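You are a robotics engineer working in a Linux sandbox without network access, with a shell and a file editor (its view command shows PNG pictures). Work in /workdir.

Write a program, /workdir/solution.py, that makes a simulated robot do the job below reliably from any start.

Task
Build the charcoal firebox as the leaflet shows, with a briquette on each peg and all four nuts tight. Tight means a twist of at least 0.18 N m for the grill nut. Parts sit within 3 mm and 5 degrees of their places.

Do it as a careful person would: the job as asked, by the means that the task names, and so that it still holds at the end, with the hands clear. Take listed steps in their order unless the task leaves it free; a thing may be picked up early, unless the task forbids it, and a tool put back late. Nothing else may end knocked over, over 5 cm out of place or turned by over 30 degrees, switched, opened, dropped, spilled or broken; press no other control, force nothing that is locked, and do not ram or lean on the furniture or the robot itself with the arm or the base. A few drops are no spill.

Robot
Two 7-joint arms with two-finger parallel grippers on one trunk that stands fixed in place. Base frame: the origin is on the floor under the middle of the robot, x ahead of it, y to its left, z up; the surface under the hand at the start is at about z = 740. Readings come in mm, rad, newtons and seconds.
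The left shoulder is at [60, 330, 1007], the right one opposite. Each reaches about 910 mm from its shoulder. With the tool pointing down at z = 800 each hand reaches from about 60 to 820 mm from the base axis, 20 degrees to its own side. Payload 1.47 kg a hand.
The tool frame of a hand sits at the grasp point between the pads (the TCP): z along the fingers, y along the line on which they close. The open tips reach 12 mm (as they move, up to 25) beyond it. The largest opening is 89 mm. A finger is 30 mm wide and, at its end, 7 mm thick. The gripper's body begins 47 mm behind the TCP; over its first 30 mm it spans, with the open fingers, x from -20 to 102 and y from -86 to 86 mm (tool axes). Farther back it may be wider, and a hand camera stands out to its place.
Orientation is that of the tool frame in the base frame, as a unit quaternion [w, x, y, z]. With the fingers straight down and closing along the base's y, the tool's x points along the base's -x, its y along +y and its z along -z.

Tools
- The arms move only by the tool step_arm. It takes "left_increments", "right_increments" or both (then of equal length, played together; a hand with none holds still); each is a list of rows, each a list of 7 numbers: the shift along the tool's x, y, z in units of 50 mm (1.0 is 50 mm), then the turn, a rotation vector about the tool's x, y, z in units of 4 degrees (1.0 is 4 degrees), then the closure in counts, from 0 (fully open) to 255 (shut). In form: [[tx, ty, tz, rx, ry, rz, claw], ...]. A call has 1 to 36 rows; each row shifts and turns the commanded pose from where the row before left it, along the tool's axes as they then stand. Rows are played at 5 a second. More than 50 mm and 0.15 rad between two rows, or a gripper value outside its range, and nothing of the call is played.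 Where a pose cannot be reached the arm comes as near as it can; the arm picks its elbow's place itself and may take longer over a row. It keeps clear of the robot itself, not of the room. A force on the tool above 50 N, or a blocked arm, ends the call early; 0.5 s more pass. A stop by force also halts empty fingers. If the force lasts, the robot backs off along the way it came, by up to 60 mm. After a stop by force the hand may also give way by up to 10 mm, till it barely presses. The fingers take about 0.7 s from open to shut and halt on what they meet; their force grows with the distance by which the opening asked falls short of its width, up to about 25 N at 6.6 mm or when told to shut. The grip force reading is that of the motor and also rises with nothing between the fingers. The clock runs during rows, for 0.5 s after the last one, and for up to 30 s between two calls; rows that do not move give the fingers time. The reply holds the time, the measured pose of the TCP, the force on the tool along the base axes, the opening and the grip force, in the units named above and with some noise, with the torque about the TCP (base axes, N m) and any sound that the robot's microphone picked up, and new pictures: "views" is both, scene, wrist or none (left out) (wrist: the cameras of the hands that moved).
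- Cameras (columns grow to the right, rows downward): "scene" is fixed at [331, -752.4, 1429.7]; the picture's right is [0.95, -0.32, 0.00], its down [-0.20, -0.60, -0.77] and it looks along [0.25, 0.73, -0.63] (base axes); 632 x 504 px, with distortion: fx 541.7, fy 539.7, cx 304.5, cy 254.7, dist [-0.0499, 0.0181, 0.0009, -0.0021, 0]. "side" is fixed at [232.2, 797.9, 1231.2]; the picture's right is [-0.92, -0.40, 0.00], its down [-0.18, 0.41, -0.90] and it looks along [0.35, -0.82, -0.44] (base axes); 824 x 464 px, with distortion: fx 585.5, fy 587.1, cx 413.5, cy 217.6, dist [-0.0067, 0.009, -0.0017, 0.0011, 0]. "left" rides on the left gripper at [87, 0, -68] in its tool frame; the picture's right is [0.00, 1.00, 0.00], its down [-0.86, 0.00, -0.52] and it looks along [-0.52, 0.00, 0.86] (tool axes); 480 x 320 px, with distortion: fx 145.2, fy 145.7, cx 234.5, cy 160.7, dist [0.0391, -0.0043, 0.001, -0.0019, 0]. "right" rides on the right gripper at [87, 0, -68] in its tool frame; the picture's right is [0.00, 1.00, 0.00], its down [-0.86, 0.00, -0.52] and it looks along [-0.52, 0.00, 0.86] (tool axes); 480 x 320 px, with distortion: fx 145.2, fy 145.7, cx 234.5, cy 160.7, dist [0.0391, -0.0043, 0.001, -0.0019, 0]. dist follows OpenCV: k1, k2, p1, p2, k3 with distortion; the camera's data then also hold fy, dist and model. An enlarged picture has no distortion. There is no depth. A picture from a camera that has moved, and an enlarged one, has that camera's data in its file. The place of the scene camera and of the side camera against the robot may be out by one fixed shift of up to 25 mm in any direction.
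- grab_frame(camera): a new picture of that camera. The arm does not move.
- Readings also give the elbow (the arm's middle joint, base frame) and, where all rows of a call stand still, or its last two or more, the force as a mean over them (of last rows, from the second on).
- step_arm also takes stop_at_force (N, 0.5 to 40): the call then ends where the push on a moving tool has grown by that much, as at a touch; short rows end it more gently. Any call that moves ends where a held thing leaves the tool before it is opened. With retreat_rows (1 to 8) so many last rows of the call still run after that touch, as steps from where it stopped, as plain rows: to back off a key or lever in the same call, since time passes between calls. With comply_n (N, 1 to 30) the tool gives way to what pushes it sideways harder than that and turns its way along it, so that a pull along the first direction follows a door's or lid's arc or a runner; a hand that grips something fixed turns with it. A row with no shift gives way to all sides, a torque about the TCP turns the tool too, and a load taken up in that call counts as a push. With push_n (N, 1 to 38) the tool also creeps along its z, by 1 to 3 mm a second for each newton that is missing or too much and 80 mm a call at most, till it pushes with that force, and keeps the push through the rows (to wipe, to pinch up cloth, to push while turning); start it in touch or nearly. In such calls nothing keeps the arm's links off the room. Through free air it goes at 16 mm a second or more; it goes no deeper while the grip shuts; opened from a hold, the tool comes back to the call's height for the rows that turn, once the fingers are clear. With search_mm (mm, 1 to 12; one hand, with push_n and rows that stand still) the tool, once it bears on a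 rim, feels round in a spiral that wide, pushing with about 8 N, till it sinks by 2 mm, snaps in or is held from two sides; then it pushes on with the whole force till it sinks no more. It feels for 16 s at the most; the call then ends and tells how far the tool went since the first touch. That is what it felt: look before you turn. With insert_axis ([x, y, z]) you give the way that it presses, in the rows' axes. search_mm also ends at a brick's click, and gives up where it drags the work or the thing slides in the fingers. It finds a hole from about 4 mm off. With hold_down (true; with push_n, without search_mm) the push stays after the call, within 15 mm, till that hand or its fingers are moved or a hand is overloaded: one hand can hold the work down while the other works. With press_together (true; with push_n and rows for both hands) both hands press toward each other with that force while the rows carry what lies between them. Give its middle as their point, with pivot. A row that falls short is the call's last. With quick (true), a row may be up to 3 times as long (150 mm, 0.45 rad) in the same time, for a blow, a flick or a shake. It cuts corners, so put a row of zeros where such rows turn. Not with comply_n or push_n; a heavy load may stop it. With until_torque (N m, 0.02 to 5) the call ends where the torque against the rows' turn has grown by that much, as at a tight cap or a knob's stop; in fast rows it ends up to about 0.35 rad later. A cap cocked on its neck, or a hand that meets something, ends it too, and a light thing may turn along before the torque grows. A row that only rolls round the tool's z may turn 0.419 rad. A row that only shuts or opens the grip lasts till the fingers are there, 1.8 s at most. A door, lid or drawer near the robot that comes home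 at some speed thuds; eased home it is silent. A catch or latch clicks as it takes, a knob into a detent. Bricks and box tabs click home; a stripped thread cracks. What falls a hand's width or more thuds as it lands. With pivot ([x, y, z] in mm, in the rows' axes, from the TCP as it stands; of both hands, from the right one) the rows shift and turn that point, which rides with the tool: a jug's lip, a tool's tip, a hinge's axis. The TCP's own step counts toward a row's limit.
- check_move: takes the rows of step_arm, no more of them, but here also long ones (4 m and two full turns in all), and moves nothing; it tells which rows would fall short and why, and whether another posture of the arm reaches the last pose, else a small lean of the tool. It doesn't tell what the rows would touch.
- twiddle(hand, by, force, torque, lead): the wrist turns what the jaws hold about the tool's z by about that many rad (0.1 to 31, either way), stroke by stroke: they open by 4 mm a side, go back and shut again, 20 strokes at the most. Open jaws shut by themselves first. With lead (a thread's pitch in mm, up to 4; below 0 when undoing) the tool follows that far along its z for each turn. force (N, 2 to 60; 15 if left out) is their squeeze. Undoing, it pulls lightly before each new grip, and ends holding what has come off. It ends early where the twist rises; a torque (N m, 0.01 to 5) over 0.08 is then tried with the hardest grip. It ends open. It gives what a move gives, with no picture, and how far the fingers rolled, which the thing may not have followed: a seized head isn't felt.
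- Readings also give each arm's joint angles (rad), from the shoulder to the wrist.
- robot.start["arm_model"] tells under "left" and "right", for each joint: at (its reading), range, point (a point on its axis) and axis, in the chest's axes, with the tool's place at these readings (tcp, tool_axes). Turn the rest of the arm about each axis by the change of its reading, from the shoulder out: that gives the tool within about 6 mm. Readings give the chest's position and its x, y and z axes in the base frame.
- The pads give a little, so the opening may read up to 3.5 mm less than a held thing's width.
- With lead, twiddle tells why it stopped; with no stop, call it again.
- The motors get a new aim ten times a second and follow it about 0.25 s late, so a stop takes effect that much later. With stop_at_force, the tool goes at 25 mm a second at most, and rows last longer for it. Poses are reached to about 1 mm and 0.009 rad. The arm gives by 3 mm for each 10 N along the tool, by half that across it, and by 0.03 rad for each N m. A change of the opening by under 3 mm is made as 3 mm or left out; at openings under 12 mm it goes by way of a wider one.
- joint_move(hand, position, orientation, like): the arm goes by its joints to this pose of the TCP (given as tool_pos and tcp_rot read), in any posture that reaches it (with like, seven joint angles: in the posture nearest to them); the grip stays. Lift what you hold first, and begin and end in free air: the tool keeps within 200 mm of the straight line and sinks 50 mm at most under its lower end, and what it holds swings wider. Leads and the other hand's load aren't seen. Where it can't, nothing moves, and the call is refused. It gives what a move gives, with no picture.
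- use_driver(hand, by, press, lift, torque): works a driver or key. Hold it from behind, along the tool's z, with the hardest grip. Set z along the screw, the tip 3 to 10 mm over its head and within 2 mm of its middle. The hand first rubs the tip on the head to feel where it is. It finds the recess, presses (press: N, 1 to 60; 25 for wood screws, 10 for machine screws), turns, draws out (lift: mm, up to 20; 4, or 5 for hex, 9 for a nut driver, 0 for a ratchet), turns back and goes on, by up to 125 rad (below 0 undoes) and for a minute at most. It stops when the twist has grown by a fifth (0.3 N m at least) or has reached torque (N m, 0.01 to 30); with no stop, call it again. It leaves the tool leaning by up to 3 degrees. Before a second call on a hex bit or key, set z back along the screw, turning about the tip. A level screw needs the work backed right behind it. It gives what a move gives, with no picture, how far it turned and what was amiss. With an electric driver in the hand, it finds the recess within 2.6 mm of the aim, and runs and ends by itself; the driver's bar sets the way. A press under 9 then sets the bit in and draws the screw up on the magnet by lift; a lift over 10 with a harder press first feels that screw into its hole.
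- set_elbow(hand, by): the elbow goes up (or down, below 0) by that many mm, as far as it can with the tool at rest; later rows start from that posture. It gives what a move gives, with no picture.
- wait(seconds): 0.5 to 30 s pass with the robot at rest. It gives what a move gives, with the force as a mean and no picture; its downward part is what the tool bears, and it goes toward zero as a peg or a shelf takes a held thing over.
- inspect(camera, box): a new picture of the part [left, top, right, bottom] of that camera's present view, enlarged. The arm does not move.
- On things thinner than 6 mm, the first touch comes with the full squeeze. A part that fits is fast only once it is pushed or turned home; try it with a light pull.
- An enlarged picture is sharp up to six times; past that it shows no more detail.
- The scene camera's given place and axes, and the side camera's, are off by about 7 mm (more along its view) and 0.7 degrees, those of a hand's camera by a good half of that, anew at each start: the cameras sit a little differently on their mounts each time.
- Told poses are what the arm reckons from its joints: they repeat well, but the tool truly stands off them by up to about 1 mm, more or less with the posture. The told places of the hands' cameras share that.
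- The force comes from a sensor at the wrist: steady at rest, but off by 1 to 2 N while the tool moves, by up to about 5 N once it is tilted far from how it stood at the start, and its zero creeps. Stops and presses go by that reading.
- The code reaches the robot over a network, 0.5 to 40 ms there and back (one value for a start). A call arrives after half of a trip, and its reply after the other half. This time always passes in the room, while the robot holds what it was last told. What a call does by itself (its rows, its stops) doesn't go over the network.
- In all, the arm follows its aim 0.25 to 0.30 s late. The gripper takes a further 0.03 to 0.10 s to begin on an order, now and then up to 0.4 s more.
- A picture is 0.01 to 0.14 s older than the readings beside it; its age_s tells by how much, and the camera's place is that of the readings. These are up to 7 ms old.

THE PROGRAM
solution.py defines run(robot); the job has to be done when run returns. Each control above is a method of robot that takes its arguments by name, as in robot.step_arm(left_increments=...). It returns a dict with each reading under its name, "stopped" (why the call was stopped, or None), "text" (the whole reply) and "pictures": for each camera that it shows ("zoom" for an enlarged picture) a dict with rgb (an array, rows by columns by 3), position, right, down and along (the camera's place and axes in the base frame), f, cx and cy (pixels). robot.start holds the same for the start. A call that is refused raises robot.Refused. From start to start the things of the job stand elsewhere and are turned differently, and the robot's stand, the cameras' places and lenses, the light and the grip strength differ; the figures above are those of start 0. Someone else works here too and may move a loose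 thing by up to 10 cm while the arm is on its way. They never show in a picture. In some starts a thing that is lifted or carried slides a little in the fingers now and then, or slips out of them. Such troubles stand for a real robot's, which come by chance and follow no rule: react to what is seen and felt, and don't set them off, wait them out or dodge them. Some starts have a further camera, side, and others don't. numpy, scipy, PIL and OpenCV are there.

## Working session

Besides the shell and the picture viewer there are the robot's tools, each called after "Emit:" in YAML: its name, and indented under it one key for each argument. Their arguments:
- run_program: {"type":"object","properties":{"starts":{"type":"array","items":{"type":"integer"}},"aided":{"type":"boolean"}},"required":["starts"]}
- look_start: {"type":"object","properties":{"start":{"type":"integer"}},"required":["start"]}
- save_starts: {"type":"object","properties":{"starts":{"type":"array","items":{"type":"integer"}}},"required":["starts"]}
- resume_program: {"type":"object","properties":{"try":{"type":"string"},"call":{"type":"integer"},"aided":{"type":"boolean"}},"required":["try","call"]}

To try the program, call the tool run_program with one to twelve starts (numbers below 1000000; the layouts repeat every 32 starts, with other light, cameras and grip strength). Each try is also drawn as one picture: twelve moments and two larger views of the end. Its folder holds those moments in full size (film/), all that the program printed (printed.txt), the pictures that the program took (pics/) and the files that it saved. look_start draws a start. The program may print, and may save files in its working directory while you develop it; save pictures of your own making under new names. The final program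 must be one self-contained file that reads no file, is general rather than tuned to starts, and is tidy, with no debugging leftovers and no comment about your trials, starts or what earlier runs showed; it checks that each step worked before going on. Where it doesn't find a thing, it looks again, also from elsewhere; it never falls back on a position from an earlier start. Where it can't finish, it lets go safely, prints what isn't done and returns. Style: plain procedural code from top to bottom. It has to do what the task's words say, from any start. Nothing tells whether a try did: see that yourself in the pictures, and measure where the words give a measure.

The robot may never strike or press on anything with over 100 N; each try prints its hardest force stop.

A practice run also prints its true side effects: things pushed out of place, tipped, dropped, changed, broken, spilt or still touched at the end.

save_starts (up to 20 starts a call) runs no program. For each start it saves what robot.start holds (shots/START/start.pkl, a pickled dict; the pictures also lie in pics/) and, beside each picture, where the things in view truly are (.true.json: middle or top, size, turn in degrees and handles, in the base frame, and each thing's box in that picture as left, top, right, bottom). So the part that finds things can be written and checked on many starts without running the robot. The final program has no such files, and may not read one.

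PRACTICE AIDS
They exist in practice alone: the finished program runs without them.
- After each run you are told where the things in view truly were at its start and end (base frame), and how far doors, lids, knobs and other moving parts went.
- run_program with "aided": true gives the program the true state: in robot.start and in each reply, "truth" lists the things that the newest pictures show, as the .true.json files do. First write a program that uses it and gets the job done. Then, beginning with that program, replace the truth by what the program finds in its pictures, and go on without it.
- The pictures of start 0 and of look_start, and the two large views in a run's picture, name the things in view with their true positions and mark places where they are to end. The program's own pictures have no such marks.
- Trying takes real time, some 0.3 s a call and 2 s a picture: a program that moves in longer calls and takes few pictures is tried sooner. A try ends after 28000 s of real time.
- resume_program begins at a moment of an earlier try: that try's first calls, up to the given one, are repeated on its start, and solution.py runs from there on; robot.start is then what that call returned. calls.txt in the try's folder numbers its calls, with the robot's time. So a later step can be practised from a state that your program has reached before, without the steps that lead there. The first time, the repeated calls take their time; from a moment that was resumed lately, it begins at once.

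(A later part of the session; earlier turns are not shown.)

Emit:
run_program:
  starts: [120,121,122,123,124,125,126,127,128,129,130,131]

```text
start 120: the program ran to its end; ended at 1859 s after 792 calls; force stops 0; side effects: none; picture: runs/042_start120/film.png
truly, at the start (base frame, mm): cast iron hearth middle [597.0, 59.0, 755.0], turned -82.0 degrees; corner post middle [630.0, 205.0, 810.0], turned -90.0 degrees; corner post middle [692.0, 205.0, 810.0], turned -90.0 degrees; corner post middle [754.0, 205.0, 810.0], turned -90.0 degrees; corner post middle [816.0, 205.0, 810.0], turned -90.0 degrees; side panel middle [722.0, 355.0, 792.0], turned -90.0 degrees; side panel middle [770.0, 355.0, 792.0], turned -90.0 degrees; side panel middle [818.0, 355.0, 792.0], turned -90.0 degrees; front panel middle [671.0, 355.0, 792.0], turned -90.0 degrees; draft slide middle [565.0, 332.0, 752.0], turned -171.0 degrees; ash pan middle [565.0, -98.0, 756.0], turned 12.0 degrees; fire grate middle [586.0, -255.0, 766.0], turned -93.0 degrees; hex briquette middle [576.0, -354.0, 765.0], turned -57.0 degrees; hex briquette middle [643.0, -363.0, 763.0], turned -6.0 degrees; hex briquette middle [717.0, -286.0, 768.0], turned 114.0 degrees; hex briquette middle [785.0, -256.0, 768.0], turned -21.0 degrees
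truly, at the end (base frame, mm): cast iron hearth middle [533.0, 57.0, 755.0], turned -81.0 degrees; corner post middle [602.0, 7.0, 812.0], turned -83.0 degrees; corner post middle [582.0, 125.0, 812.0], turned -84.0 degrees; corner post middle [483.0, -12.0, 812.0], turned -174.0 degrees; corner post middle [464.0, 106.0, 812.0], turned -84.0 degrees; side panel middle [592.0, 66.0, 810.0], turned 100.0 degrees; side panel middle [543.0, -2.0, 810.0], turned -170.0 degrees; side panel middle [523.0, 116.0, 810.0], turned -170.0 degrees; front panel middle [471.0, 46.0, 810.0], turned -81.0 degrees; draft slide middle [463.0, 45.0, 797.0], turned -81.0 degrees; ash pan middle [532.0, 57.0, 774.0], turned 9.0 degrees; fire grate middle [532.0, 57.0, 793.0], turned -81.0 degrees; hex briquette middle [560.0, 36.0, 806.0], turned -22.0 degrees; hex briquette middle [552.0, 86.0, 806.0], turned 99.0 degrees; hex briquette middle [512.0, 30.0, 806.0], turned 97.0 degrees; hex briquette middle [502.0, 79.0, 806.0], turned -82.0 degrees
The firebox is built and its four nuts are tight.

start 121: the program ran to its end; ended at 1960 s after 838 calls; force stops 0; side effects: none; picture: runs/042_start121/film.png
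truly, at the start (base frame, mm): cast iron hearth middle [615.0, 48.0, 755.0], turned -176.0 degrees; corner post middle [580.0, 205.0, 810.0], turned -90.0 degrees; corner post middle [642.0, 205.0, 810.0], turned -90.0 degrees; corner post middle [704.0, 205.0, 810.0], turned -90.0 degrees; corner post middle [766.0, 205.0, 810.0], turned -90.0 degrees; side panel middle [671.0, 355.0, 792.0], turned -90.0 degrees; side panel middle [719.0, 355.0, 792.0], turned -90.0 degrees; side panel middle [767.0, 355.0, 792.0], turned -90.0 degrees; front panel middle [621.0, 355.0, 792.0], turned -90.0 degrees; draft slide middle [465.0, 406.0, 747.0], turned -151.0 degrees; ash pan middle [507.0, -103.0, 756.0], turned -89.0 degrees; fire grate middle [495.0, -271.0, 766.0], turned 180.0 degrees; hex briquette middle [728.0, -260.0, 768.0], turned -23.0 degrees; hex briquette middle [589.0, -273.0, 768.0], turned 23.0 degrees; hex briquette middle [798.0, -370.0, 760.0], turned 94.0 degrees; hex briquette middle [666.0, -305.0, 768.0], turned 12.0 degrees
truly, at the end (base frame, mm): cast iron hearth middle [533.0, 47.0, 755.0], turned -174.0 degrees; corner post middle [599.0, -7.0, 812.0], turned -87.0 degrees; corner post middle [587.0, 112.0, 812.0], turned -88.0 degrees; corner post middle [480.0, -19.0, 812.0], turned -178.0 degrees; corner post middle [467.0, 100.0, 812.0], turned -88.0 degrees; side panel middle [593.0, 52.0, 810.0], turned 97.0 degrees; side panel middle [539.0, -13.0, 810.0], turned -174.0 degrees; side panel middle [526.0, 106.0, 810.0], turned -174.0 degrees; front panel middle [471.0, 40.0, 810.0], turned -84.0 degrees; draft slide middle [463.0, 40.0, 797.0], turned -84.0 degrees; ash pan middle [534.0, 48.0, 774.0], turned -84.0 degrees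; fire grate middle [534.0, 48.0, 793.0], turned -174.0 degrees; hex briquette middle [511.0, 21.0, 806.0], turned -26.0 degrees; hex briquette middle [562.0, 26.0, 806.0], turned 36.0 degrees; hex briquette middle [507.0, 71.0, 806.0], turned 36.0 degrees; hex briquette middle [557.0, 77.0, 806.0], turned 94.0 degrees
The firebox is built and its four nuts are tight.

start 122: the program ran to its end; ended at 2155 s after 934 calls; force stops 0; side effects: none; picture: runs/042_start122/film.png
truly, at the start (base frame, mm): cast iron hearth middle [520.0, 149.0, 755.0], turned -90.0 degrees; corner post middle [580.0, 305.0, 810.0], turned -90.0 degrees; corner post middle [642.0, 305.0, 810.0], turned -90.0 degrees; corner post middle [704.0, 305.0, 810.0], turned -90.0 degrees; corner post middle [766.0, 305.0, 810.0], turned -90.0 degrees; side panel middle [671.0, 455.0, 792.0], turned -90.0 degrees; side panel middle [719.0, 455.0, 792.0], turned -90.0 degrees; side panel middle [767.0, 455.0, 792.0], turned -90.0 degrees; front panel middle [621.0, 455.0, 792.0], turned -90.0 degrees; draft slide middle [398.0, 517.0, 744.0], turned -54.0 degrees; ash pan middle [537.0, -5.0, 756.0], turned -90.0 degrees; fire grate middle [537.0, -126.0, 766.0], turned -90.0 degrees; hex briquette middle [526.0, -208.0, 768.0], turned -143.0 degrees; hex briquette middle [686.0, -170.0, 768.0], turned 168.0 degrees; hex briquette middle [631.0, -166.0, 768.0], turned 89.0 degrees; hex briquette middle [731.0, -275.0, 760.0], turned -131.0 degrees
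truly, at the end (base frame, mm): cast iron hearth middle [520.0, 149.0, 755.0], turned -90.0 degrees; corner post middle [580.0, 89.0, 812.0], turned -93.0 degrees; corner post middle [580.0, 209.0, 812.0], turned -94.0 degrees; corner post middle [460.0, 90.0, 812.0], turned -93.0 degrees; corner post middle [460.0, 209.0, 812.0], turned -94.0 degrees; side panel middle [580.0, 149.0, 810.0], turned 90.0 degrees; side panel middle [520.0, 90.0, 810.0], turned -180.0 degrees; side panel middle [521.0, 209.0, 810.0], turned -180.0 degrees; front panel middle [457.0, 150.0, 810.0], turned -90.0 degrees; draft slide middle [449.0, 150.0, 797.0], turned -90.0 degrees; ash pan middle [521.0, 149.0, 774.0], turned -90.0 degrees; fire grate middle [520.0, 150.0, 793.0], turned -90.0 degrees; hex briquette middle [545.0, 125.0, 806.0], turned -89.0 degrees; hex briquette middle [496.0, 125.0, 806.0], turned 150.0 degrees; hex briquette middle [546.0, 174.0, 806.0], turned 150.0 degrees; hex briquette middle [496.0, 175.0, 806.0], turned -91.0 degrees
Looking again, as the side panel slipped out of the fingers.
Trying again, as no hand gets at the side panel.
Trying again, as no hand gets at the side panel.
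Trying again, as no hand gets at the side panel.
Trying again, as no hand gets at the side panel.
Trying again, as no hand gets at the side panel.
Trying again, as no hand gets at the side panel.
Trying again, as no hand gets at the side panel.
Trying again, as no hand gets at the side panel.
Trying again, as no hand gets at the side panel.
Trying again, as no hand gets at the side panel.
Trying again, as a nut is not tight yet.
The firebox is built and its four nuts are tight.

start 123: the program ran to its end; ended at 1933 s after 812 calls; force stops 0; side effects: none; picture: runs/042_start123/film.png
truly, at the start (base frame, mm): cast iron hearth middle [533.0, -46.0, 755.0], turned 176.0 degrees; corner post middle [580.0, 105.0, 810.0], turned -90.0 degrees; corner post middle [642.0, 105.0, 810.0], turned -90.0 degrees; corner post middle [704.0, 105.0, 810.0], turned -90.0 degrees; corner post middle [766.0, 105.0, 810.0], turned -90.0 degrees; side panel middle [672.0, 255.0, 792.0], turned -90.0 degrees; side panel middle [720.0, 255.0, 792.0], turned -90.0 degrees; side panel middle [768.0, 255.0, 792.0], turned -90.0 degrees; front panel middle [621.0, 255.0, 792.0], turned -90.0 degrees; draft slide middle [566.0, 368.0, 746.0], turned 42.0 degrees; ash pan middle [492.0, -195.0, 756.0], turned 78.0 degrees; fire grate middle [513.0, -322.0, 766.0], turned -94.0 degrees; hex briquette middle [497.0, -477.0, 756.0], turned 161.0 degrees; hex briquette middle [631.0, -463.0, 765.0], turned 125.0 degrees; hex briquette middle [658.0, -414.0, 768.0], turned 11.0 degrees; hex briquette middle [876.0, -415.0, 760.0], turned 113.0 degrees
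truly, at the end (base frame, mm): cast iron hearth middle [533.0, -46.0, 755.0], turned 176.0 degrees; corner post middle [589.0, -110.0, 812.0], turned -97.0 degrees; corner post middle [597.0, 9.0, 812.0], turned -97.0 degrees; corner post middle [469.0, -102.0, 812.0], turned -98.0 degrees; corner post middle [478.0, 18.0, 812.0], turned 172.0 degrees; side panel middle [593.0, -50.0, 810.0], turned -93.0 degrees; side panel middle [529.0, -106.0, 810.0], turned -3.0 degrees; side panel middle [537.0, 14.0, 810.0], turned -4.0 degrees; front panel middle [471.0, -42.0, 810.0], turned -94.0 degrees; draft slide middle [462.0, -42.0, 797.0], turned -94.0 degrees; ash pan middle [533.0, -46.0, 774.0], turned 86.0 degrees; fire grate middle [533.0, -46.0, 793.0], turned -94.0 degrees; hex briquette middle [557.0, -72.0, 806.0], turned -154.0 degrees; hex briquette middle [560.0, -22.0, 806.0], turned -154.0 degrees; hex briquette middle [508.0, -69.0, 806.0], turned 26.0 degrees; hex briquette middle [510.0, -19.0, 806.0], turned 25.0 degrees
The firebox is built and its four nuts are tight.

start 124: the program ran to its end; ended at 2037 s after 898 calls; force stops 0; side effects: none; picture: runs/042_start124/film.png
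truly, at the start (base frame, mm): cast iron hearth middle [696.0, -2.0, 755.0], turned -88.0 degrees; corner post middle [630.0, 155.0, 810.0], turned -90.0 degrees; corner post middle [692.0, 155.0, 810.0], turned -90.0 degrees; corner post middle [754.0, 155.0, 810.0], turned -90.0 degrees; corner post middle [816.0, 155.0, 810.0], turned -90.0 degrees; side panel middle [722.0, 305.0, 792.0], turned -90.0 degrees; side panel middle [770.0, 305.0, 792.0], turned -90.0 degrees; side panel middle [817.0, 305.0, 792.0], turned -90.0 degrees; front panel middle [671.0, 305.0, 792.0], turned -90.0 degrees; draft slide middle [641.0, 456.0, 744.0], turned -25.0 degrees; ash pan middle [587.0, -155.0, 756.0], turned -90.0 degrees; fire grate middle [529.0, -280.0, 763.0], turned 119.0 degrees; hex briquette middle [652.0, -367.0, 768.0], turned 82.0 degrees; hex briquette middle [868.0, -305.0, 756.0], turned -63.0 degrees; hex briquette middle [772.0, -363.0, 768.0], turned 143.0 degrees; hex briquette middle [747.0, -427.0, 760.0], turned -53.0 degrees
truly, at the end (base frame, mm): cast iron hearth middle [533.0, -5.0, 755.0], turned -90.0 degrees; corner post middle [594.0, -64.0, 812.0], turned -92.0 degrees; corner post middle [592.0, 56.0, 812.0], turned -93.0 degrees; corner post middle [473.0, -65.0, 812.0], turned -93.0 degrees; corner post middle [473.0, 55.0, 812.0], turned 177.0 degrees; side panel middle [593.0, -4.0, 810.0], turned -89.0 degrees; side panel middle [534.0, -65.0, 810.0], turned 1.0 degrees; side panel middle [532.0, 56.0, 810.0], turned 1.0 degrees; front panel middle [470.0, -5.0, 810.0], turned -89.0 degrees; draft slide middle [462.0, -5.0, 797.0], turned -89.0 degrees; ash pan middle [533.0, -4.0, 774.0], turned -89.0 degrees; fire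 grate middle [533.0, -4.0, 793.0], turned -179.0 degrees; hex briquette middle [558.0, -28.0, 806.0], turned -90.0 degrees; hex briquette middle [509.0, 20.0, 806.0], turned 30.0 degrees; hex briquette middle [510.0, -28.0, 806.0], turned -150.0 degrees; hex briquette middle [558.0, 23.0, 806.0], turned 29.0 degrees
Looking again, as the briquette slipped out of the fingers.
Looking again, as the briquette is not under the hand.
The firebox is built and its four nuts are tight.

start 125: the program ran to its end; ended at 1904 s after 826 calls; force stops 0; side effects: none; picture: runs/042_start125/film.png
truly, at the start (base frame, mm): cast iron hearth middle [613.0, 69.0, 755.0], turned -94.0 degrees; corner post middle [580.0, 205.0, 810.0], turned -90.0 degrees; corner post middle [642.0, 205.0, 810.0], turned -90.0 degrees; corner post middle [704.0, 205.0, 810.0], turned -90.0 degrees; corner post middle [766.0, 205.0, 810.0], turned -90.0 degrees; side panel middle [671.0, 355.0, 792.0], turned -90.0 degrees; side panel middle [719.0, 355.0, 792.0], turned -90.0 degrees; side panel middle [767.0, 355.0, 792.0], turned -90.0 degrees; front panel middle [621.0, 355.0, 792.0], turned -90.0 degrees; draft slide middle [450.0, 335.0, 744.0], turned -108.0 degrees; ash pan middle [520.0, -86.0, 756.0], turned 74.0 degrees; fire grate middle [522.0, -234.0, 766.0], turned 152.0 degrees; hex briquette middle [705.0, -275.0, 768.0], turned 109.0 degrees; hex briquette middle [607.0, -363.0, 765.0], turned -74.0 degrees; hex briquette middle [641.0, -257.0, 768.0], turned 74.0 degrees; hex briquette middle [818.0, -348.0, 756.0], turned -96.0 degrees
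truly, at the end (base frame, mm): cast iron hearth middle [533.0, 75.0, 755.0], turned -94.0 degrees; corner post middle [589.0, 11.0, 812.0], turned -97.0 degrees; corner post middle [596.0, 131.0, 812.0], turned -97.0 degrees; corner post middle [469.0, 19.0, 812.0], turned -98.0 degrees; corner post middle [477.0, 138.0, 812.0], turned -98.0 degrees; side panel middle [592.0, 71.0, 810.0], turned 87.0 degrees; side panel middle [528.0, 15.0, 810.0], turned 177.0 degrees; side panel middle [536.0, 134.0, 810.0], turned 177.0 degrees; front panel middle [470.0, 79.0, 810.0], turned -93.0 degrees; draft slide middle [462.0, 79.0, 797.0], turned -93.0 degrees; ash pan middle [533.0, 76.0, 774.0], turned 86.0 degrees; fire grate middle [533.0, 76.0, 793.0], turned 176.0 degrees; hex briquette middle [508.0, 52.0, 806.0], turned 87.0 degrees; hex briquette middle [557.0, 49.0, 806.0], turned -34.0 degrees; hex briquette middle [560.0, 99.0, 806.0], turned 146.0 degrees; hex briquette middle [509.0, 102.0, 806.0], turned 26.0 degrees
Looking again, as the nut is not under the hand.
The firebox is built and its four nuts are tight.

start 126: the program ran to its end; ended at 1913 s after 839 calls; force stops 0; side effects: none; picture: runs/042_start126/film.png
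truly, at the start (base frame, mm): cast iron hearth middle [542.0, 74.0, 755.0], turned 169.0 degrees; corner post middle [580.0, 205.0, 810.0], turned -90.0 degrees; corner post middle [642.0, 205.0, 810.0], turned -90.0 degrees; corner post middle [704.0, 205.0, 810.0], turned -90.0 degrees; corner post middle [766.0, 205.0, 810.0], turned -90.0 degrees; side panel middle [671.0, 355.0, 792.0], turned -90.0 degrees; side panel middle [719.0, 355.0, 792.0], turned -90.0 degrees; side panel middle [767.0, 355.0, 792.0], turned -90.0 degrees; front panel middle [621.0, 355.0, 792.0], turned -90.0 degrees; draft slide middle [422.0, 435.0, 744.0], turned -36.0 degrees; ash pan middle [480.0, -95.0, 756.0], turned -91.0 degrees; fire grate middle [533.0, -234.0, 766.0], turned -179.0 degrees; hex briquette middle [490.0, -377.0, 760.0], turned -79.0 degrees; hex briquette middle [580.0, -313.0, 768.0], turned -88.0 degrees; hex briquette middle [693.0, -315.0, 768.0], turned -23.0 degrees; hex briquette middle [755.0, -281.0, 768.0], turned 48.0 degrees
truly, at the end (base frame, mm): cast iron hearth middle [542.0, 74.0, 755.0], turned 169.0 degrees; corner post middle [589.0, 4.0, 812.0], turned -104.0 degrees; corner post middle [612.0, 122.0, 812.0], turned -104.0 degrees; corner post middle [472.0, 26.0, 812.0], turned -105.0 degrees; corner post middle [495.0, 145.0, 812.0], turned -104.0 degrees; side panel middle [601.0, 63.0, 810.0], turned 80.0 degrees; side panel middle [530.0, 15.0, 810.0], turned 169.0 degrees; side panel middle [553.0, 133.0, 810.0], turned 169.0 degrees; front panel middle [481.0, 86.0, 810.0], turned -100.0 degrees; draft slide middle [473.0, 88.0, 797.0], turned -100.0 degrees; ash pan middle [543.0, 75.0, 774.0], turned -101.0 degrees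; fire grate middle [543.0, 75.0, 793.0], turned 170.0 degrees; hex briquette middle [563.0, 46.0, 806.0], turned -41.0 degrees; hex briquette middle [572.0, 95.0, 806.0], turned -41.0 degrees; hex briquette middle [514.0, 54.0, 806.0], turned -41.0 degrees; hex briquette middle [522.0, 105.0, 806.0], turned 140.0 degrees
The firebox is built and its four nuts are tight.

start 127: the program ran to its end; ended at 2114 s after 970 calls; force stops 0; side effects: none; picture: runs/042_start127/film.png
truly, at the start (base frame, mm): cast iron hearth middle [502.0, 40.0, 755.0], turned -87.0 degrees; corner post middle [580.0, 205.0, 810.0], turned -90.0 degrees; corner post middle [642.0, 205.0, 810.0], turned -90.0 degrees; corner post middle [704.0, 205.0, 810.0], turned -90.0 degrees; corner post middle [766.0, 205.0, 810.0], turned -90.0 degrees; side panel middle [672.0, 355.0, 792.0], turned -90.0 degrees; side panel middle [720.0, 355.0, 792.0], turned -90.0 degrees; side panel middle [768.0, 355.0, 792.0], turned -90.0 degrees; front panel middle [621.0, 355.0, 792.0], turned -90.0 degrees; draft slide middle [569.0, 483.0, 744.0], turned 178.0 degrees; ash pan middle [537.0, -105.0, 756.0], turned -90.0 degrees; fire grate middle [537.0, -226.0, 766.0], turned -90.0 degrees; hex briquette middle [799.0, -354.0, 764.0], turned -113.0 degrees; hex briquette middle [629.0, -258.0, 768.0], turned -6.0 degrees; hex briquette middle [561.0, -378.0, 760.0], turned 180.0 degrees; hex briquette middle [803.0, -259.0, 760.0], turned 115.0 degrees
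truly, at the end (base frame, mm): cast iron hearth middle [502.0, 40.0, 755.0], turned -87.0 degrees; corner post middle [565.0, -17.0, 812.0], turned -90.0 degrees; corner post middle [558.0, 103.0, 812.0], turned -90.0 degrees; corner post middle [445.0, -23.0, 812.0], turned 179.0 degrees; corner post middle [439.0, 96.0, 812.0], turned -91.0 degrees; side panel middle [562.0, 43.0, 810.0], turned 94.0 degrees; side panel middle [505.0, -20.0, 810.0], turned -177.0 degrees; side panel middle [499.0, 100.0, 810.0], turned -177.0 degrees; front panel middle [439.0, 37.0, 810.0], turned -87.0 degrees; draft slide middle [431.0, 37.0, 797.0], turned -87.0 degrees; ash pan middle [502.0, 40.0, 774.0], turned -87.0 degrees; fire grate middle [502.0, 41.0, 793.0], turned -87.0 degrees; hex briquette middle [475.0, 65.0, 806.0], turned -147.0 degrees; hex briquette middle [526.0, 67.0, 806.0], turned 33.0 degrees; hex briquette middle [529.0, 18.0, 806.0], turned -87.0 degrees; hex briquette middle [479.0, 14.0, 806.0], turned 93.0 degrees
The firebox is built and its four nuts are tight.

start 128: the program ran to its end; ended at 2386 s after 1114 calls; force stops 0; side effects: none; picture: runs/042_start128/film.png
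truly, at the start (base frame, mm): cast iron hearth middle [638.0, 14.0, 755.0], turned 178.0 degrees; corner post middle [580.0, 155.0, 810.0], turned -90.0 degrees; corner post middle [642.0, 155.0, 810.0], turned -90.0 degrees; corner post middle [704.0, 155.0, 810.0], turned -90.0 degrees; corner post middle [766.0, 155.0, 810.0], turned -90.0 degrees; side panel middle [672.0, 305.0, 792.0], turned -90.0 degrees; side panel middle [720.0, 305.0, 792.0], turned -90.0 degrees; side panel middle [767.0, 305.0, 792.0], turned -90.0 degrees; front panel middle [621.0, 305.0, 792.0], turned -90.0 degrees; draft slide middle [417.0, 290.0, 744.0], turned 28.0 degrees; ash pan middle [501.0, -136.0, 756.0], turned -84.0 degrees; fire grate middle [539.0, -289.0, 766.0], turned -94.0 degrees; hex briquette middle [483.0, -385.0, 768.0], turned 53.0 degrees; hex briquette middle [590.0, -388.0, 768.0], turned -94.0 degrees; hex briquette middle [735.0, -402.0, 768.0], turned 142.0 degrees; hex briquette middle [629.0, -326.0, 768.0], turned 108.0 degrees
truly, at the end (base frame, mm): cast iron hearth middle [559.0, 18.0, 755.0], turned 179.0 degrees; corner post middle [618.0, -43.0, 812.0], turned -95.0 degrees; corner post middle [620.0, 77.0, 812.0], turned -95.0 degrees; corner post middle [498.0, -41.0, 812.0], turned -95.0 degrees; corner post middle [501.0, 80.0, 812.0], turned -95.0 degrees; side panel middle [619.0, 16.0, 810.0], turned -91.0 degrees; side panel middle [558.0, -42.0, 810.0], turned -1.0 degrees; side panel middle [560.0, 78.0, 810.0], turned -1.0 degrees; front panel middle [497.0, 19.0, 810.0], turned -91.0 degrees; draft slide middle [488.0, 19.0, 797.0], turned -91.0 degrees; ash pan middle [560.0, 19.0, 774.0], turned -91.0 degrees; fire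 grate middle [560.0, 20.0, 793.0], turned -91.0 degrees; hex briquette middle [585.0, -5.0, 806.0], turned 149.0 degrees; hex briquette middle [586.0, 44.0, 806.0], turned -32.0 degrees; hex briquette middle [535.0, 45.0, 806.0], turned -151.0 degrees; hex briquette middle [535.0, -4.0, 806.0], turned 89.0 degrees
The firebox is built and its four nuts are tight.

start 129: the program ran to its end; ended at 1942 s after 815 calls; force stops 0; side effects: none; picture: runs/042_start129/film.png
truly, at the start (base frame, mm): cast iron hearth middle [592.0, 101.0, 755.0], turned -100.0 degrees; corner post middle [580.0, 255.0, 810.0], turned -90.0 degrees; corner post middle [642.0, 255.0, 810.0], turned -90.0 degrees; corner post middle [704.0, 255.0, 810.0], turned -90.0 degrees; corner post middle [766.0, 255.0, 810.0], turned -90.0 degrees; side panel middle [672.0, 405.0, 792.0], turned -90.0 degrees; side panel middle [720.0, 405.0, 792.0], turned -90.0 degrees; side panel middle [768.0, 405.0, 792.0], turned -90.0 degrees; front panel middle [621.0, 405.0, 792.0], turned -90.0 degrees; draft slide middle [505.0, 329.0, 752.0], turned 28.0 degrees; ash pan middle [521.0, -54.0, 756.0], turned -90.0 degrees; fire grate middle [521.0, -175.0, 766.0], turned -90.0 degrees; hex briquette middle [555.0, -327.0, 760.0], turned 151.0 degrees; hex briquette middle [714.0, -326.0, 760.0], turned 37.0 degrees; hex briquette middle [783.0, -186.0, 764.0], turned -7.0 degrees; hex briquette middle [803.0, -302.0, 760.0], turned 116.0 degrees
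truly, at the end (base frame, mm): cast iron hearth middle [535.0, 108.0, 755.0], turned -100.0 degrees; corner post middle [583.0, 39.0, 812.0], turned -103.0 degrees; corner post middle [604.0, 157.0, 812.0], turned -103.0 degrees; corner post middle [465.0, 59.0, 812.0], turned -103.0 degrees; corner post middle [486.0, 178.0, 812.0], turned -104.0 degrees; side panel middle [593.0, 97.0, 810.0], turned 80.0 degrees; side panel middle [524.0, 49.0, 810.0], turned 171.0 degrees; side panel middle [545.0, 167.0, 810.0], turned 170.0 degrees; front panel middle [473.0, 119.0, 810.0], turned -100.0 degrees; draft slide middle [465.0, 121.0, 797.0], turned -100.0 degrees; ash pan middle [535.0, 108.0, 774.0], turned -100.0 degrees; fire grate middle [535.0, 108.0, 793.0], turned -100.0 degrees; hex briquette middle [555.0, 78.0, 806.0], turned -160.0 degrees; hex briquette middle [565.0, 128.0, 806.0], turned 79.0 degrees; hex briquette middle [516.0, 138.0, 806.0], turned 79.0 degrees; hex briquette middle [507.0, 88.0, 806.0], turned 80.0 degrees
Looking again, as the grate slipped out of the fingers.
Looking again, as the briquette is not under the hand.
The firebox is built and its four nuts are tight.

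start 130: the program ran to its end; ended at 2204 s after 1008 calls; force stops 0; side effects: none; picture: runs/042_start130/film.png
truly, at the start (base frame, mm): cast iron hearth middle [646.0, 56.0, 755.0], turned 93.0 degrees; corner post middle [582.0, 211.0, 810.0], turned -88.0 degrees; corner post middle [644.0, 213.0, 810.0], turned -88.0 degrees; corner post middle [706.0, 215.0, 810.0], turned -88.0 degrees; corner post middle [768.0, 217.0, 810.0], turned -88.0 degrees; side panel middle [669.0, 364.0, 792.0], turned -88.0 degrees; side panel middle [717.0, 366.0, 792.0], turned -88.0 degrees; side panel middle [765.0, 367.0, 792.0], turned -88.0 degrees; front panel middle [618.0, 362.0, 792.0], turned -88.0 degrees; draft slide middle [604.0, 473.0, 747.0], turned -147.0 degrees; ash pan middle [476.0, -81.0, 756.0], turned -39.0 degrees; fire grate middle [532.0, -224.0, 766.0], turned -88.0 degrees; hex briquette middle [610.0, -315.0, 768.0], turned 24.0 degrees; hex briquette middle [649.0, -243.0, 768.0], turned 81.0 degrees; hex briquette middle [529.0, -303.0, 768.0], turned -97.0 degrees; hex briquette middle [765.0, -296.0, 768.0], turned -177.0 degrees
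truly, at the end (base frame, mm): cast iron hearth middle [532.0, 56.0, 755.0], turned 94.0 degrees; corner post middle [597.0, 0.0, 812.0], turned -88.0 degrees; corner post middle [588.0, 120.0, 812.0], turned -89.0 degrees; corner post middle [477.0, -8.0, 812.0], turned -87.0 degrees; corner post middle [468.0, 111.0, 812.0], turned -89.0 degrees; side panel middle [592.0, 60.0, 810.0], turned -85.0 degrees; side panel middle [537.0, -4.0, 810.0], turned -176.0 degrees; side panel middle [528.0, 116.0, 810.0], turned -175.0 degrees; front panel middle [470.0, 51.0, 810.0], turned -85.0 degrees; draft slide middle [462.0, 51.0, 797.0], turned -85.0 degrees; ash pan middle [533.0, 57.0, 774.0], turned 4.0 degrees; fire grate middle [533.0, 57.0, 793.0], turned -86.0 degrees; hex briquette middle [556.0, 84.0, 806.0], turned 94.0 degrees; hex briquette middle [510.0, 29.0, 806.0], turned 94.0 degrees; hex briquette middle [560.0, 34.0, 806.0], turned -26.0 degrees; hex briquette middle [506.0, 80.0, 806.0], turned 33.0 degrees
Looking again, as the briquette slipped out of the fingers.
Looking again, as the side panel slipped out of the fingers.
Looking again, as the slide slipped out of the fingers.
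The firebox is built and its four nuts are tight.

start 131: the program ran to its end; ended at 2103 s after 960 calls; force stops 0; side effects: none; picture: runs/042_start131/film.png
truly, at the start (base frame, mm): cast iron hearth middle [626.0, 120.0, 755.0], turned -83.0 degrees; corner post middle [580.0, 255.0, 810.0], turned -90.0 degrees; corner post middle [642.0, 255.0, 810.0], turned -90.0 degrees; corner post middle [704.0, 255.0, 810.0], turned -90.0 degrees; corner post middle [766.0, 255.0, 810.0], turned -90.0 degrees; side panel middle [671.0, 405.0, 792.0], turned -90.0 degrees; side panel middle [719.0, 405.0, 792.0], turned -90.0 degrees; side panel middle [767.0, 405.0, 792.0], turned -90.0 degrees; front panel middle [621.0, 405.0, 792.0], turned -90.0 degrees; draft slide middle [540.0, 350.0, 752.0], turned -65.0 degrees; ash pan middle [520.0, -41.0, 756.0], turned 173.0 degrees; fire grate middle [476.0, -178.0, 763.0], turned 150.0 degrees; hex briquette middle [576.0, -200.0, 768.0], turned 89.0 degrees; hex briquette middle [653.0, -238.0, 768.0], turned 34.0 degrees; hex briquette middle [699.0, -310.0, 764.0], turned 178.0 degrees; hex briquette middle [735.0, -211.0, 768.0], turned -67.0 degrees
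truly, at the end (base frame, mm): cast iron hearth middle [561.0, 117.0, 755.0], turned -81.0 degrees; corner post middle [630.0, 67.0, 812.0], turned -85.0 degrees; corner post middle [612.0, 185.0, 812.0], turned -85.0 degrees; corner post middle [511.0, 49.0, 812.0], turned -85.0 degrees; corner post middle [493.0, 168.0, 812.0], turned -85.0 degrees; side panel middle [621.0, 126.0, 810.0], turned 99.0 degrees; side panel middle [570.0, 58.0, 810.0], turned -171.0 degrees; side panel middle [552.0, 177.0, 810.0], turned -171.0 degrees; front panel middle [499.0, 109.0, 810.0], turned -81.0 degrees; draft slide middle [491.0, 107.0, 797.0], turned -81.0 degrees; ash pan middle [562.0, 117.0, 774.0], turned -171.0 degrees; fire grate middle [562.0, 117.0, 793.0], turned -171.0 degrees; hex briquette middle [592.0, 96.0, 806.0], turned 158.0 degrees; hex briquette middle [584.0, 146.0, 806.0], turned 99.0 degrees; hex briquette middle [542.0, 89.0, 806.0], turned -141.0 degrees; hex briquette middle [534.0, 137.0, 806.0], turned 38.0 degrees
Looking again, as the grate slipped out of the fingers.
Trying again, as the left hand fell short of its goal.
Trying again, as the left hand fell short of its goal.
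Trying again, as the left hand fell short of its goal.
Trying again, as the left hand fell short of its goal.
The firebox is built and its four nuts are tight.
```

View /workdir/runs/042_start121/film.png

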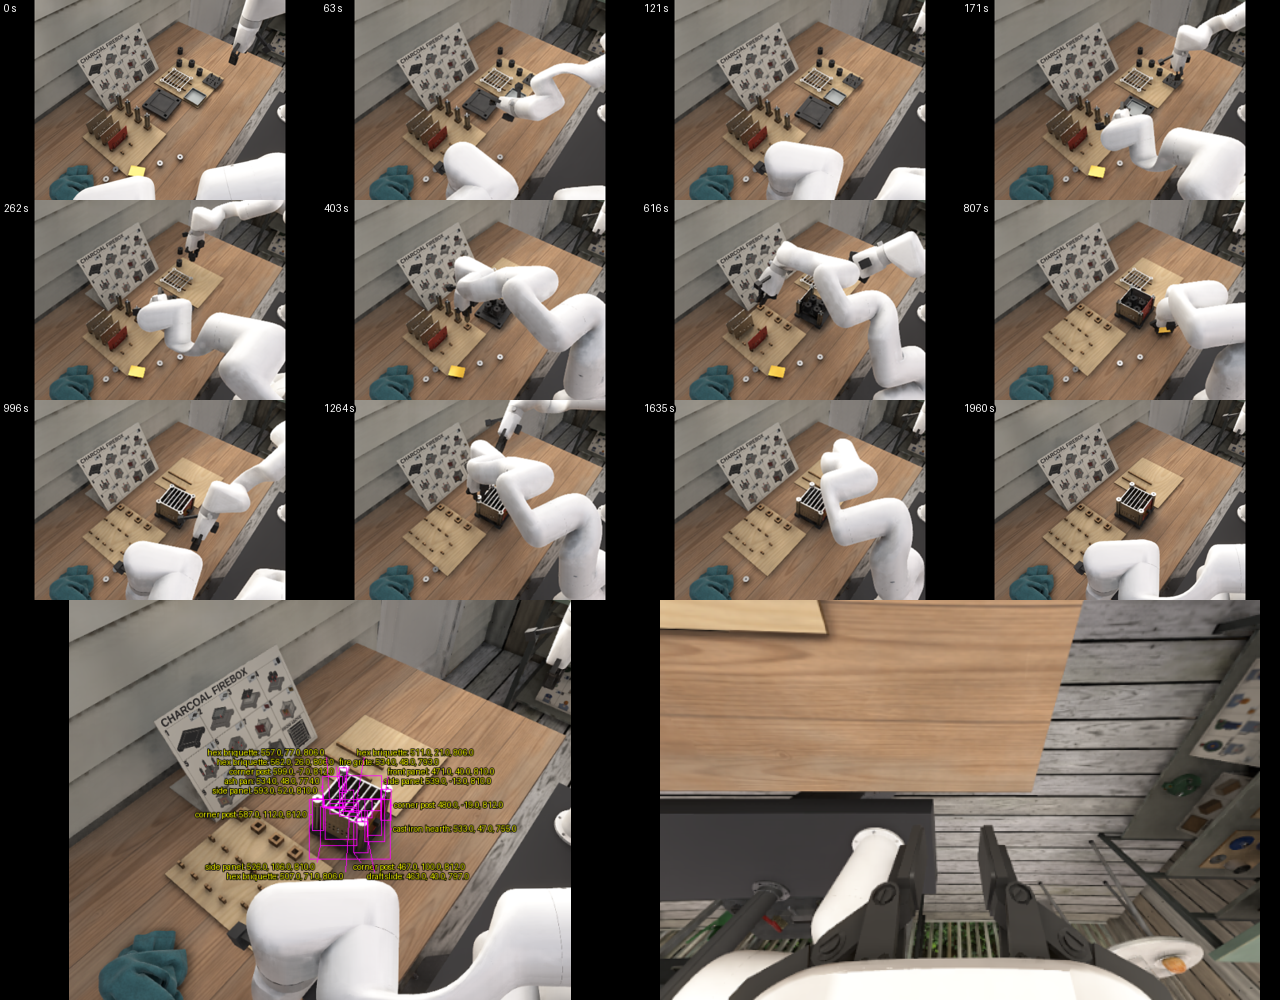

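```bash
cd /workdir && cp -r src src_042 && ls runs/042_start121 | grep -v "^v0\|^case\|^state" ; ls runs/042_start121/film; for s in $(seq 120 131); do echo -n "$s: "; grep -h " nut True\| nut False" runs/042_start$s/log.txt | awk '{printf "%s %s %s%s%s%s%s | ", $4,$5,$6" ",$7" ",$8" ",$9,$10}'; echo; done
```

```text
calls.txt
film
film.png
log.txt
pics
printed.txt
solution.py
00_0s.png
01_63s.png
02_121s.png
03_171s.png
04_262s.png
05_403s.png
06_616s.png
07_807s.png
08_996s.png
09_1264s.png
10_1635s.png
11_1960s.png
120: True 0.67 [ 0.2 -0.1 1.7] | True 0.69 [ 0.4 -0.2 1.5] | True 0.66 [ 0. -0.9 1.6] | True 0.66 [0.4 0.5 1.1]  | 
121: True 0.67 [0.7 0.4 0.7]  | True 0.65 [1.7 0.7 0.1]  | True 0.64 [0. 0.2 0.4]  | True 0.66 [ 0.9 -0. 0.6] | 
122: True 0.64 [ 0.7 -0.1 0.8] | True 0.58 [-0.3 -0.1 0.8]  | True 0.62 [-2.2 -1.2 1.3]  | True 0.62 [-1.5 -0.3 1.1]  | True 0.64 [ 0.4 -0.6 0.6] | 
123: True 0.58 [0.6 0.6 0.8]  | True 0.57 [-0.6 0.3 0.3]  | True 0.59 [-0.3 0.6 0.9]  | True 0.59 [-0.1 0.3 1.4]  | 
124: True 0.64 [ 0.4 -0.4 0.8] | True 0.61 [ 0.7 0.5 -0.2] | True 0.64 [-1.7 0.7 -0.1]  | True 0.63 [-0.8 0.6 0.3]  | 
125: True 0.65 [0.4 0.7 0.5]  | True 0.68 [-0.5 -0.2 -0.6]  | True 0.64 [-0. -0.4 0.7]  | True 0.68 [0.7 0.7 0.6]  | 
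126: True 0.69 [0.7 0. 0.8]  | True 0.64 [-0.2 -0.5 0.9]  | True 0.62 [-0.2 0.3 0.5]  | True 0.66 [-0.9 1. 0.8]  | 
127: True 0.61 [0.3 0.6 0.8]  | True 0.61 [-0.2 0.4 1.4]  | True 0.64 [-0.6 0.4 0.7]  | True 0.67 [0.1 1.3 1.4]  | 
128: True 0.61 [-0.2 -0.1 0.7]  | True 0.56 [0.8 0.5 1.8]  | True 0.62 [ 0.1 -0.9 0.7] | True 0.61 [-1. -0.1 1.7]  | 
129: True 0.67 [0.2 0.4 0.2]  | True 0.66 [-0.9 -0.9 1.3]  | True 0.62 [ 0.4 -0. 1.] | True 0.63 [ 0.1 -0.1 0.6] | 
130: True 0.62 [0.8 0. 0.4]  | True 0.69 [1.1 0.6 0.5]  | True 0.64 [-0.9 -0.1 1. ] | True 0.7 [-0. 1. 1.1]  | 
131: True 0.63 [-0.1 0.4 0.2]  | True 0.61 [ 0.2 -0.1 0.5] | True 0.66 [-0.3 0.7 0.6]  | True 0.65 [-0.8 0.5 0.1]  | 
```

```bash
cd /workdir && echo == 122; grep -n "PRINT\|STEP\| find \|plan \|refit side\|meeting" runs/042_start122/log.txt | sed 's/  */ /g' | awk -F: '{print $2 $3 $4}' | awk '/STEP 10/,/STEP 13/' | cut -c1-170 | head -50; echo == 131; grep "PRINT\|STEP\|off goal\|reposture\|elbow\|TEXT\|plan " runs/042_start131/log.txt | sed 's/  */ /g' | awk '/STEP 1 /,/STEP 2 /' | cut -c1-230 | head -30
```

```text
== 122
 382 557.3 STEP 10 side panel
 386 564.6 refit side panel [0.6, 0.59, 0.6, 0.53, 0.59, 0.59] [ 0.3 -0.2 0.3] [672.6 455.3 748. ] tilt 1.7 yaw -89.9
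 386 564.6 plan side panel left 4.9 18 [670.3 455.1 826.4] tilt 1.7 yaw -89.9 hearth [579.9 149.4 843.8] tilt 0.2 yaw 89.8
 413 609.8 STEP 11 side panel
 417 620.5 refit side panel [0.59, 0.58, 0.59, 0.51, 0.59, 0.59] [0.3 0.5 0.2] [720.6 455.9 747.9] tilt 1.8 yaw -89.9
 417 620.5 plan side panel left 3.6 18 [718.2 455.9 826.3] tilt 1.8 yaw -89.9 hearth [520.1 90.3 844.1] tilt 0.2 yaw 179.8
 447 665.5 STEP 12 side panel
 451 674.1 refit side panel [0.6, 0.56, 0.6, 0.48, 0.6, 0.59] [0.8 0. 0.4] [769. 455.7 748.2] tilt 1.8 yaw -89.9
 451 674.1 plan side panel left 15.3 18 [766.5 455.3 826.6] tilt 8.2 yaw -89.8 hearth [519.8 209.8 843.6] tilt 8.1 yaw 179.8
 463 690.0 PRINT Looking again, as the side panel slipped out of the fingers.
 469 696.0 find side panel 0.8 0.91 [749.2 452.7 765.2] tilt 90.0 yaw -93.6
 473 708.8 refit side panel [0.79, 0.79, 0.79, 0.74, 0.79, 0.79, 0.54] [-0.4 0.1 0.2] [748.8 452.8 765.4] tilt 90.0 yaw -93.6
 473 708.8 PRINT Trying again, as no hand gets at the side panel.
 477 715.1 refit side panel [0.79, 0.75, 0.79, 0.79, 0.79, 0.79, 0.55] [-0.1 -0.2 0. ] [748.7 452.6 765.4] tilt 89.9 yaw -93.5
 477 715.1 PRINT Trying again, as no hand gets at the side panel.
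 481 721.5 refit side panel [0.79, 0.79, 0.79, 0.75, 0.79, 0.79, 0.55] [-0.1 0.3 0. ] [748.6 452.9 765.3] tilt 89.8 yaw -93.5
 481 721.5 PRINT Trying again, as no hand gets at the side panel.
 485 727.7 refit side panel [0.79, 0.79, 0.79, 0.73, 0.79, 0.79, 0.55] [-0. -0.2 0. ] [748.6 452.8 765.4] tilt 89.9 yaw -93.4
 485 727.7 PRINT Trying again, as no hand gets at the side panel.
 501 752.8 refit side panel [0.79, 0.78, 0.79, 0.73, 0.79, 0.78, 0.54] [ 0.1 -0.9 0.4] [749. 452.3 765.7] tilt 89.9 yaw -93.6
 501 752.8 PRINT Trying again, as no hand gets at the side panel.
 506 760.2 refit side panel [0.8, 0.79, 0.8, 0.75, 0.79, 0.79, 0.55] [-0.1 0.6 -0.3] [748.9 452.9 765.4] tilt 89.9 yaw -93.5
 506 760.2 PRINT Trying again, as no hand gets at the side panel.
 511 767.6 refit side panel [0.8, 0.79, 0.8, 0.75, 0.79, 0.79, 0.55] [-0.2 -0.1 -0. ] [748.7 452.8 765.4] tilt 89.9 yaw -93.6
 511 767.6 PRINT Trying again, as no hand gets at the side panel.
 515 774.0 refit side panel [0.79, 0.74, 0.79, 0.79, 0.79, 0.79, 0.55] [-0.1 -0.1 -0. ] [748.6 452.6 765.4] tilt 89.9 yaw -93.5
 515 774.0 PRINT Trying again, as no hand gets at the side panel.
 519 780.4 refit side panel [0.79, 0.79, 0.79, 0.75, 0.79, 0.79, 0.55] [ 0.3 -0.2 0.3] [748.8 452.5 765.7] tilt 89.9 yaw -93.6
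 519 780.4 PRINT Trying again, as no hand gets at the side panel.
 536 806.8 refit side panel [0.79, 0.79, 0.79, 0.71, 0.79, 0.79, 0.54] [-0.5 -0.1 0.1] [748.9 452.5 765.8] tilt 89.9 yaw -93.6
 536 806.8 PRINT Trying again, as no hand gets at the side panel.
 541 814.3 refit side panel [0.79, 0.79, 0.79, 0.75, 0.79, 0.79, 0.55] [ 0.2 0.1 -1. ] [749.1 452.5 764.8] tilt 89.9 yaw -93.6
 541 814.3 plan side panel left 66.8 19.071067811865476 [720.2 390. 778.5] tilt 45.0 yaw 176.4 air [719.8 384.3 764.8] tilt 90.0 yaw 176.3
 560 852.8 meeting [ 400. 56.3 1031.8] tilt 32.3 yaw -89.5 [ 400.5 -45.6 1016.2] tilt 32.2 yaw 90.2 [0.047, -0.363, 0.36, 2.311, 0.759, 1.065, 1.634] [-0.641, -0.592, 0.7
 585 895.2 STEP 13 front panel
== 131
 109 181.8 STEP 1 grate
 113 187.1 plan grate right 1.8 88.8 [ 473.9 -177.1 776.3] tilt 6.1 yaw -165.4 hearth [561.4 117.2 807. ] tilt 0.1 yaw -126.4
 115 190.4 TEXT right hand out of reach, approached as far as the arm can: row 1
 115 190.4 elbow right [0.26, -0.461, 0.374, 2.819, -0.585, 0.499, 0.464]
 129 211.4 PRINT Looking again, as the grate slipped out of the fingers.
 133 219.7 TEXT left hand out of reach, approached as far as the arm can: row 1
 133 219.7 elbow left [0.457, -0.358, 0.169, 2.428, -0.136, 0.848, 0.707]
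 138 228.1 off goal left [ 310. 510. 1010.] tilt 0.0 yaw 180.0 [ 309.8 508.1 1012.5] tilt 0.3 yaw -179.9 [-0.002, -0.677, -0.478, 2.428, -0.302, 1.349, -0.312]
 142 234.4 plan grate right 1.8 88.8 [506.6 -41.1 776.1] tilt 6.1 yaw -138.7 hearth [561.4 117.2 807. ] tilt 0.1 yaw -126.4
 165 265.1 STEP 2 briquette
```

```bash
cd /workdir && for s in 127 128 130; do echo "== $s"; grep "STEP" runs/042_start$s/log.txt | awk '{printf "%s:%s ", $4, $1}'; echo; done; grep -h "STOPPED\|TEXT" runs/042_*/log.txt | cut -c13-110 | sed 's/[0-9.]\+/N/g' | sort | uniq -c | sort -rn | head -20
```

```text
== 127
0:30 1:60 2:92 3:125 4:158 5:188 6:221 7:255 8:288 9:319 10:354 11:382 12:416 13:447 14:479 15:734 16:769 17:818 18:868 19:920 
== 128
0:26 1:106 2:139 3:207 4:451 5:487 6:566 7:599 8:628 9:657 10:689 11:721 12:751 13:780 14:812 15:881 16:918 17:966 18:1013 19:1065 
== 130
0:26 1:151 2:181 3:211 4:241 5:270 6:323 7:355 8:384 9:418 10:446 11:518 12:551 13:582 14:611 15:765 16:801 17:852 18:903 19:954 
    135 TEXT left hand out of reach, approached as far as the arm can: row N
    108 TEXT right hand out of reach, approached as far as the arm can: row N
      8 TEXT left hand out of reach, approached as far as the arm can: row N (row N: joint N, N at its end
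      3 TEXT heard: thud
      3 STOPPED step_arm stopped in row N (right hand): the held thing left the tool; the commanded pose i
      3 STOPPED step_arm stopped in row N (left hand): the held thing left the tool; the commanded pose is
      1 TEXT left hand out of reach, approached as far as the arm can: row N (row N: the arm would meet th
      1 TEXT left hand out of reach, approached as far as the arm can: row N (row N: the arm would meet 
      1 STOPPED step_arm stopped in row N (left hand): the held thing left the tool; the commanded pose i
```

```bash
cd /workdir && f() { grep "PRINT\|STEP\|plan \|refit\| seat \|short\| grip " runs/042_start$1/log.txt | sed 's/  */ /g; s/\[0\.[0-9]*, [0-9., ]*\]//' | awk "/STEP $2 /,/STEP $3 /" | cut -c1-165 | head -$4; }; echo 127; f 127 14 15 60 | grep -v " grip "; echo 128; f 128 3 4 60 | grep -v " grip "
```

```text
127
 479 718.8 STEP 14 slide
 483 729.3 refit nut  [ 0.4 -0.7 -0.1] [571.4 358. 747.7] tilt 0.0 yaw 0.2
 483 729.3 plan nut left 2.3 37.5 [571.4 358. 776.5] tilt 0.0 yaw -104.8 table [345. -15. 768.9] tilt 0.0 yaw 135.0
 508 776.4 refit slide  [ 0. -0.6 0.1] [568.3 456.9 741. ] tilt 64.9 yaw 178.0
 508 776.4 plan slide left 61.6 78.0 [569.5 491.2 769.1] tilt 0.1 yaw 88.0 table [ 354.1 -159.1 768.9] tilt 0.0 yaw 135.0
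 531 821.5 refit slide  [ 0. -0.3 -0.3] [ 378.1 -183.6 741.4] tilt 64.9 yaw -135.4
 531 821.5 plan slide left 33.0 78.0 [ 349.8 -154.9 767.9] tilt 29.9 yaw 134.6 slide's stand [583.8 355.8 795.5] tilt 35.0 yaw 180.0
 534 828.5 TEXT left hand out of reach, approached as far as the arm can: row 6 (row 6: the arm would meet the robot's body; short by 36.0 mm and 0.052 rad)
 689 1004.0 short 0.3
 693 1006.1 seat slide 0.66 2.4 2.4
 698 1017.1 refit slide  [0.4 0.2 0.7] [574.5 352.9 748.4] tilt 3.8 yaw -89.7
 698 1017.1 plan slide left 4.6 24 [549.3 352.7 810.3] tilt 8.8 yaw -179.7 hearth [418.9 35.6 836. ] tilt 4.9 yaw -176.8
 725 1058.2 short 0.5
 729 1060.7 seat slide 0.66 2.8 0.9
 734 1069.8 seat slide 0.62 1.4 2.4
 734 1069.8 STEP 15 grill
128
 207 311.6 STEP 3 briquette
 211 318.1 refit briquette  [ 0.1 -0.3 -0.8] [ 591.3 -388. 746.7] tilt 0.2 yaw 25.8
 211 318.1 plan briquette right 0.9 47.0 [ 591.2 -388. 792.2] tilt 0.2 yaw 175.8 hearth [583.9 43.6 831.6] tilt 0.3 yaw -121.1
 250 383.3 short -0.6
 254 385.5 seat briquette 0.33 3.5 1.1
 260 396.0 seat briquette 0.45 4.2 1.1
 265 406.6 refit briquette  [-1.9 -0.2 -1.9] [588.3 45.4 784.8] tilt 0.1 yaw -32.3
 265 406.6 plan briquette right 1.4 47.0 [588.3 45.3 830.3] tilt 0.1 yaw -122.3 hearth [586.5 43.6 832.6] tilt 0.2 yaw -121.3
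 292 441.6 short -1.0
 296 443.8 seat briquette 0.4 3.2 0.6
 302 454.4 seat briquette 0.45 3.7 0.5
 307 464.6 refit briquette  [-1.4 -0.2 -1.8] [588.2 44.6 784.7] tilt 0.2 yaw 147.9
 307 464.6 plan briquette right 1.5 47.0 [588.3 44.5 830.2] tilt 0.2 yaw -122.1 hearth [586.3 43.1 832.3] tilt 0.2 yaw -121.1
 333 498.4 short -0.2
 337 500.6 seat briquette 0.39 3.2 1.4
 343 510.8 seat briquette 0.46 3.9 1.3
 349 522.5 refit briquette  [-1.8 -0.3 -1.4] [587.5 45.6 784.8] tilt 0.1 yaw -32.4
 349 522.5 plan briquette right 1.4 47.0 [587.6 45.6 830.3] tilt 0.1 yaw -122.4 hearth [586.2 43.5 832.7] tilt 0.1 yaw -121.2
 374 556.7 short -0.8
 384 569.4 seat briquette 0.44 3.3 0.4
 390 580.7 refit briquette  [-1.8 -0.2 -1.9] [587.8 44.5 784.7] tilt 0.2 yaw 148.1
 390 580.7 plan briquette right 1.5 47.0 [587.9 44.4 830.2] tilt 0.2 yaw -121.9 hearth [586.6 43.1 832.6] tilt 0.2 yaw -121.1
 411 609.9 short 20.6
 425 631.2 short 21.5
 447 670.9 short -0.2
 451 673.0 seat briquette 0.4 2.2 0.5
 451 673.0 STEP 4 briquette
```

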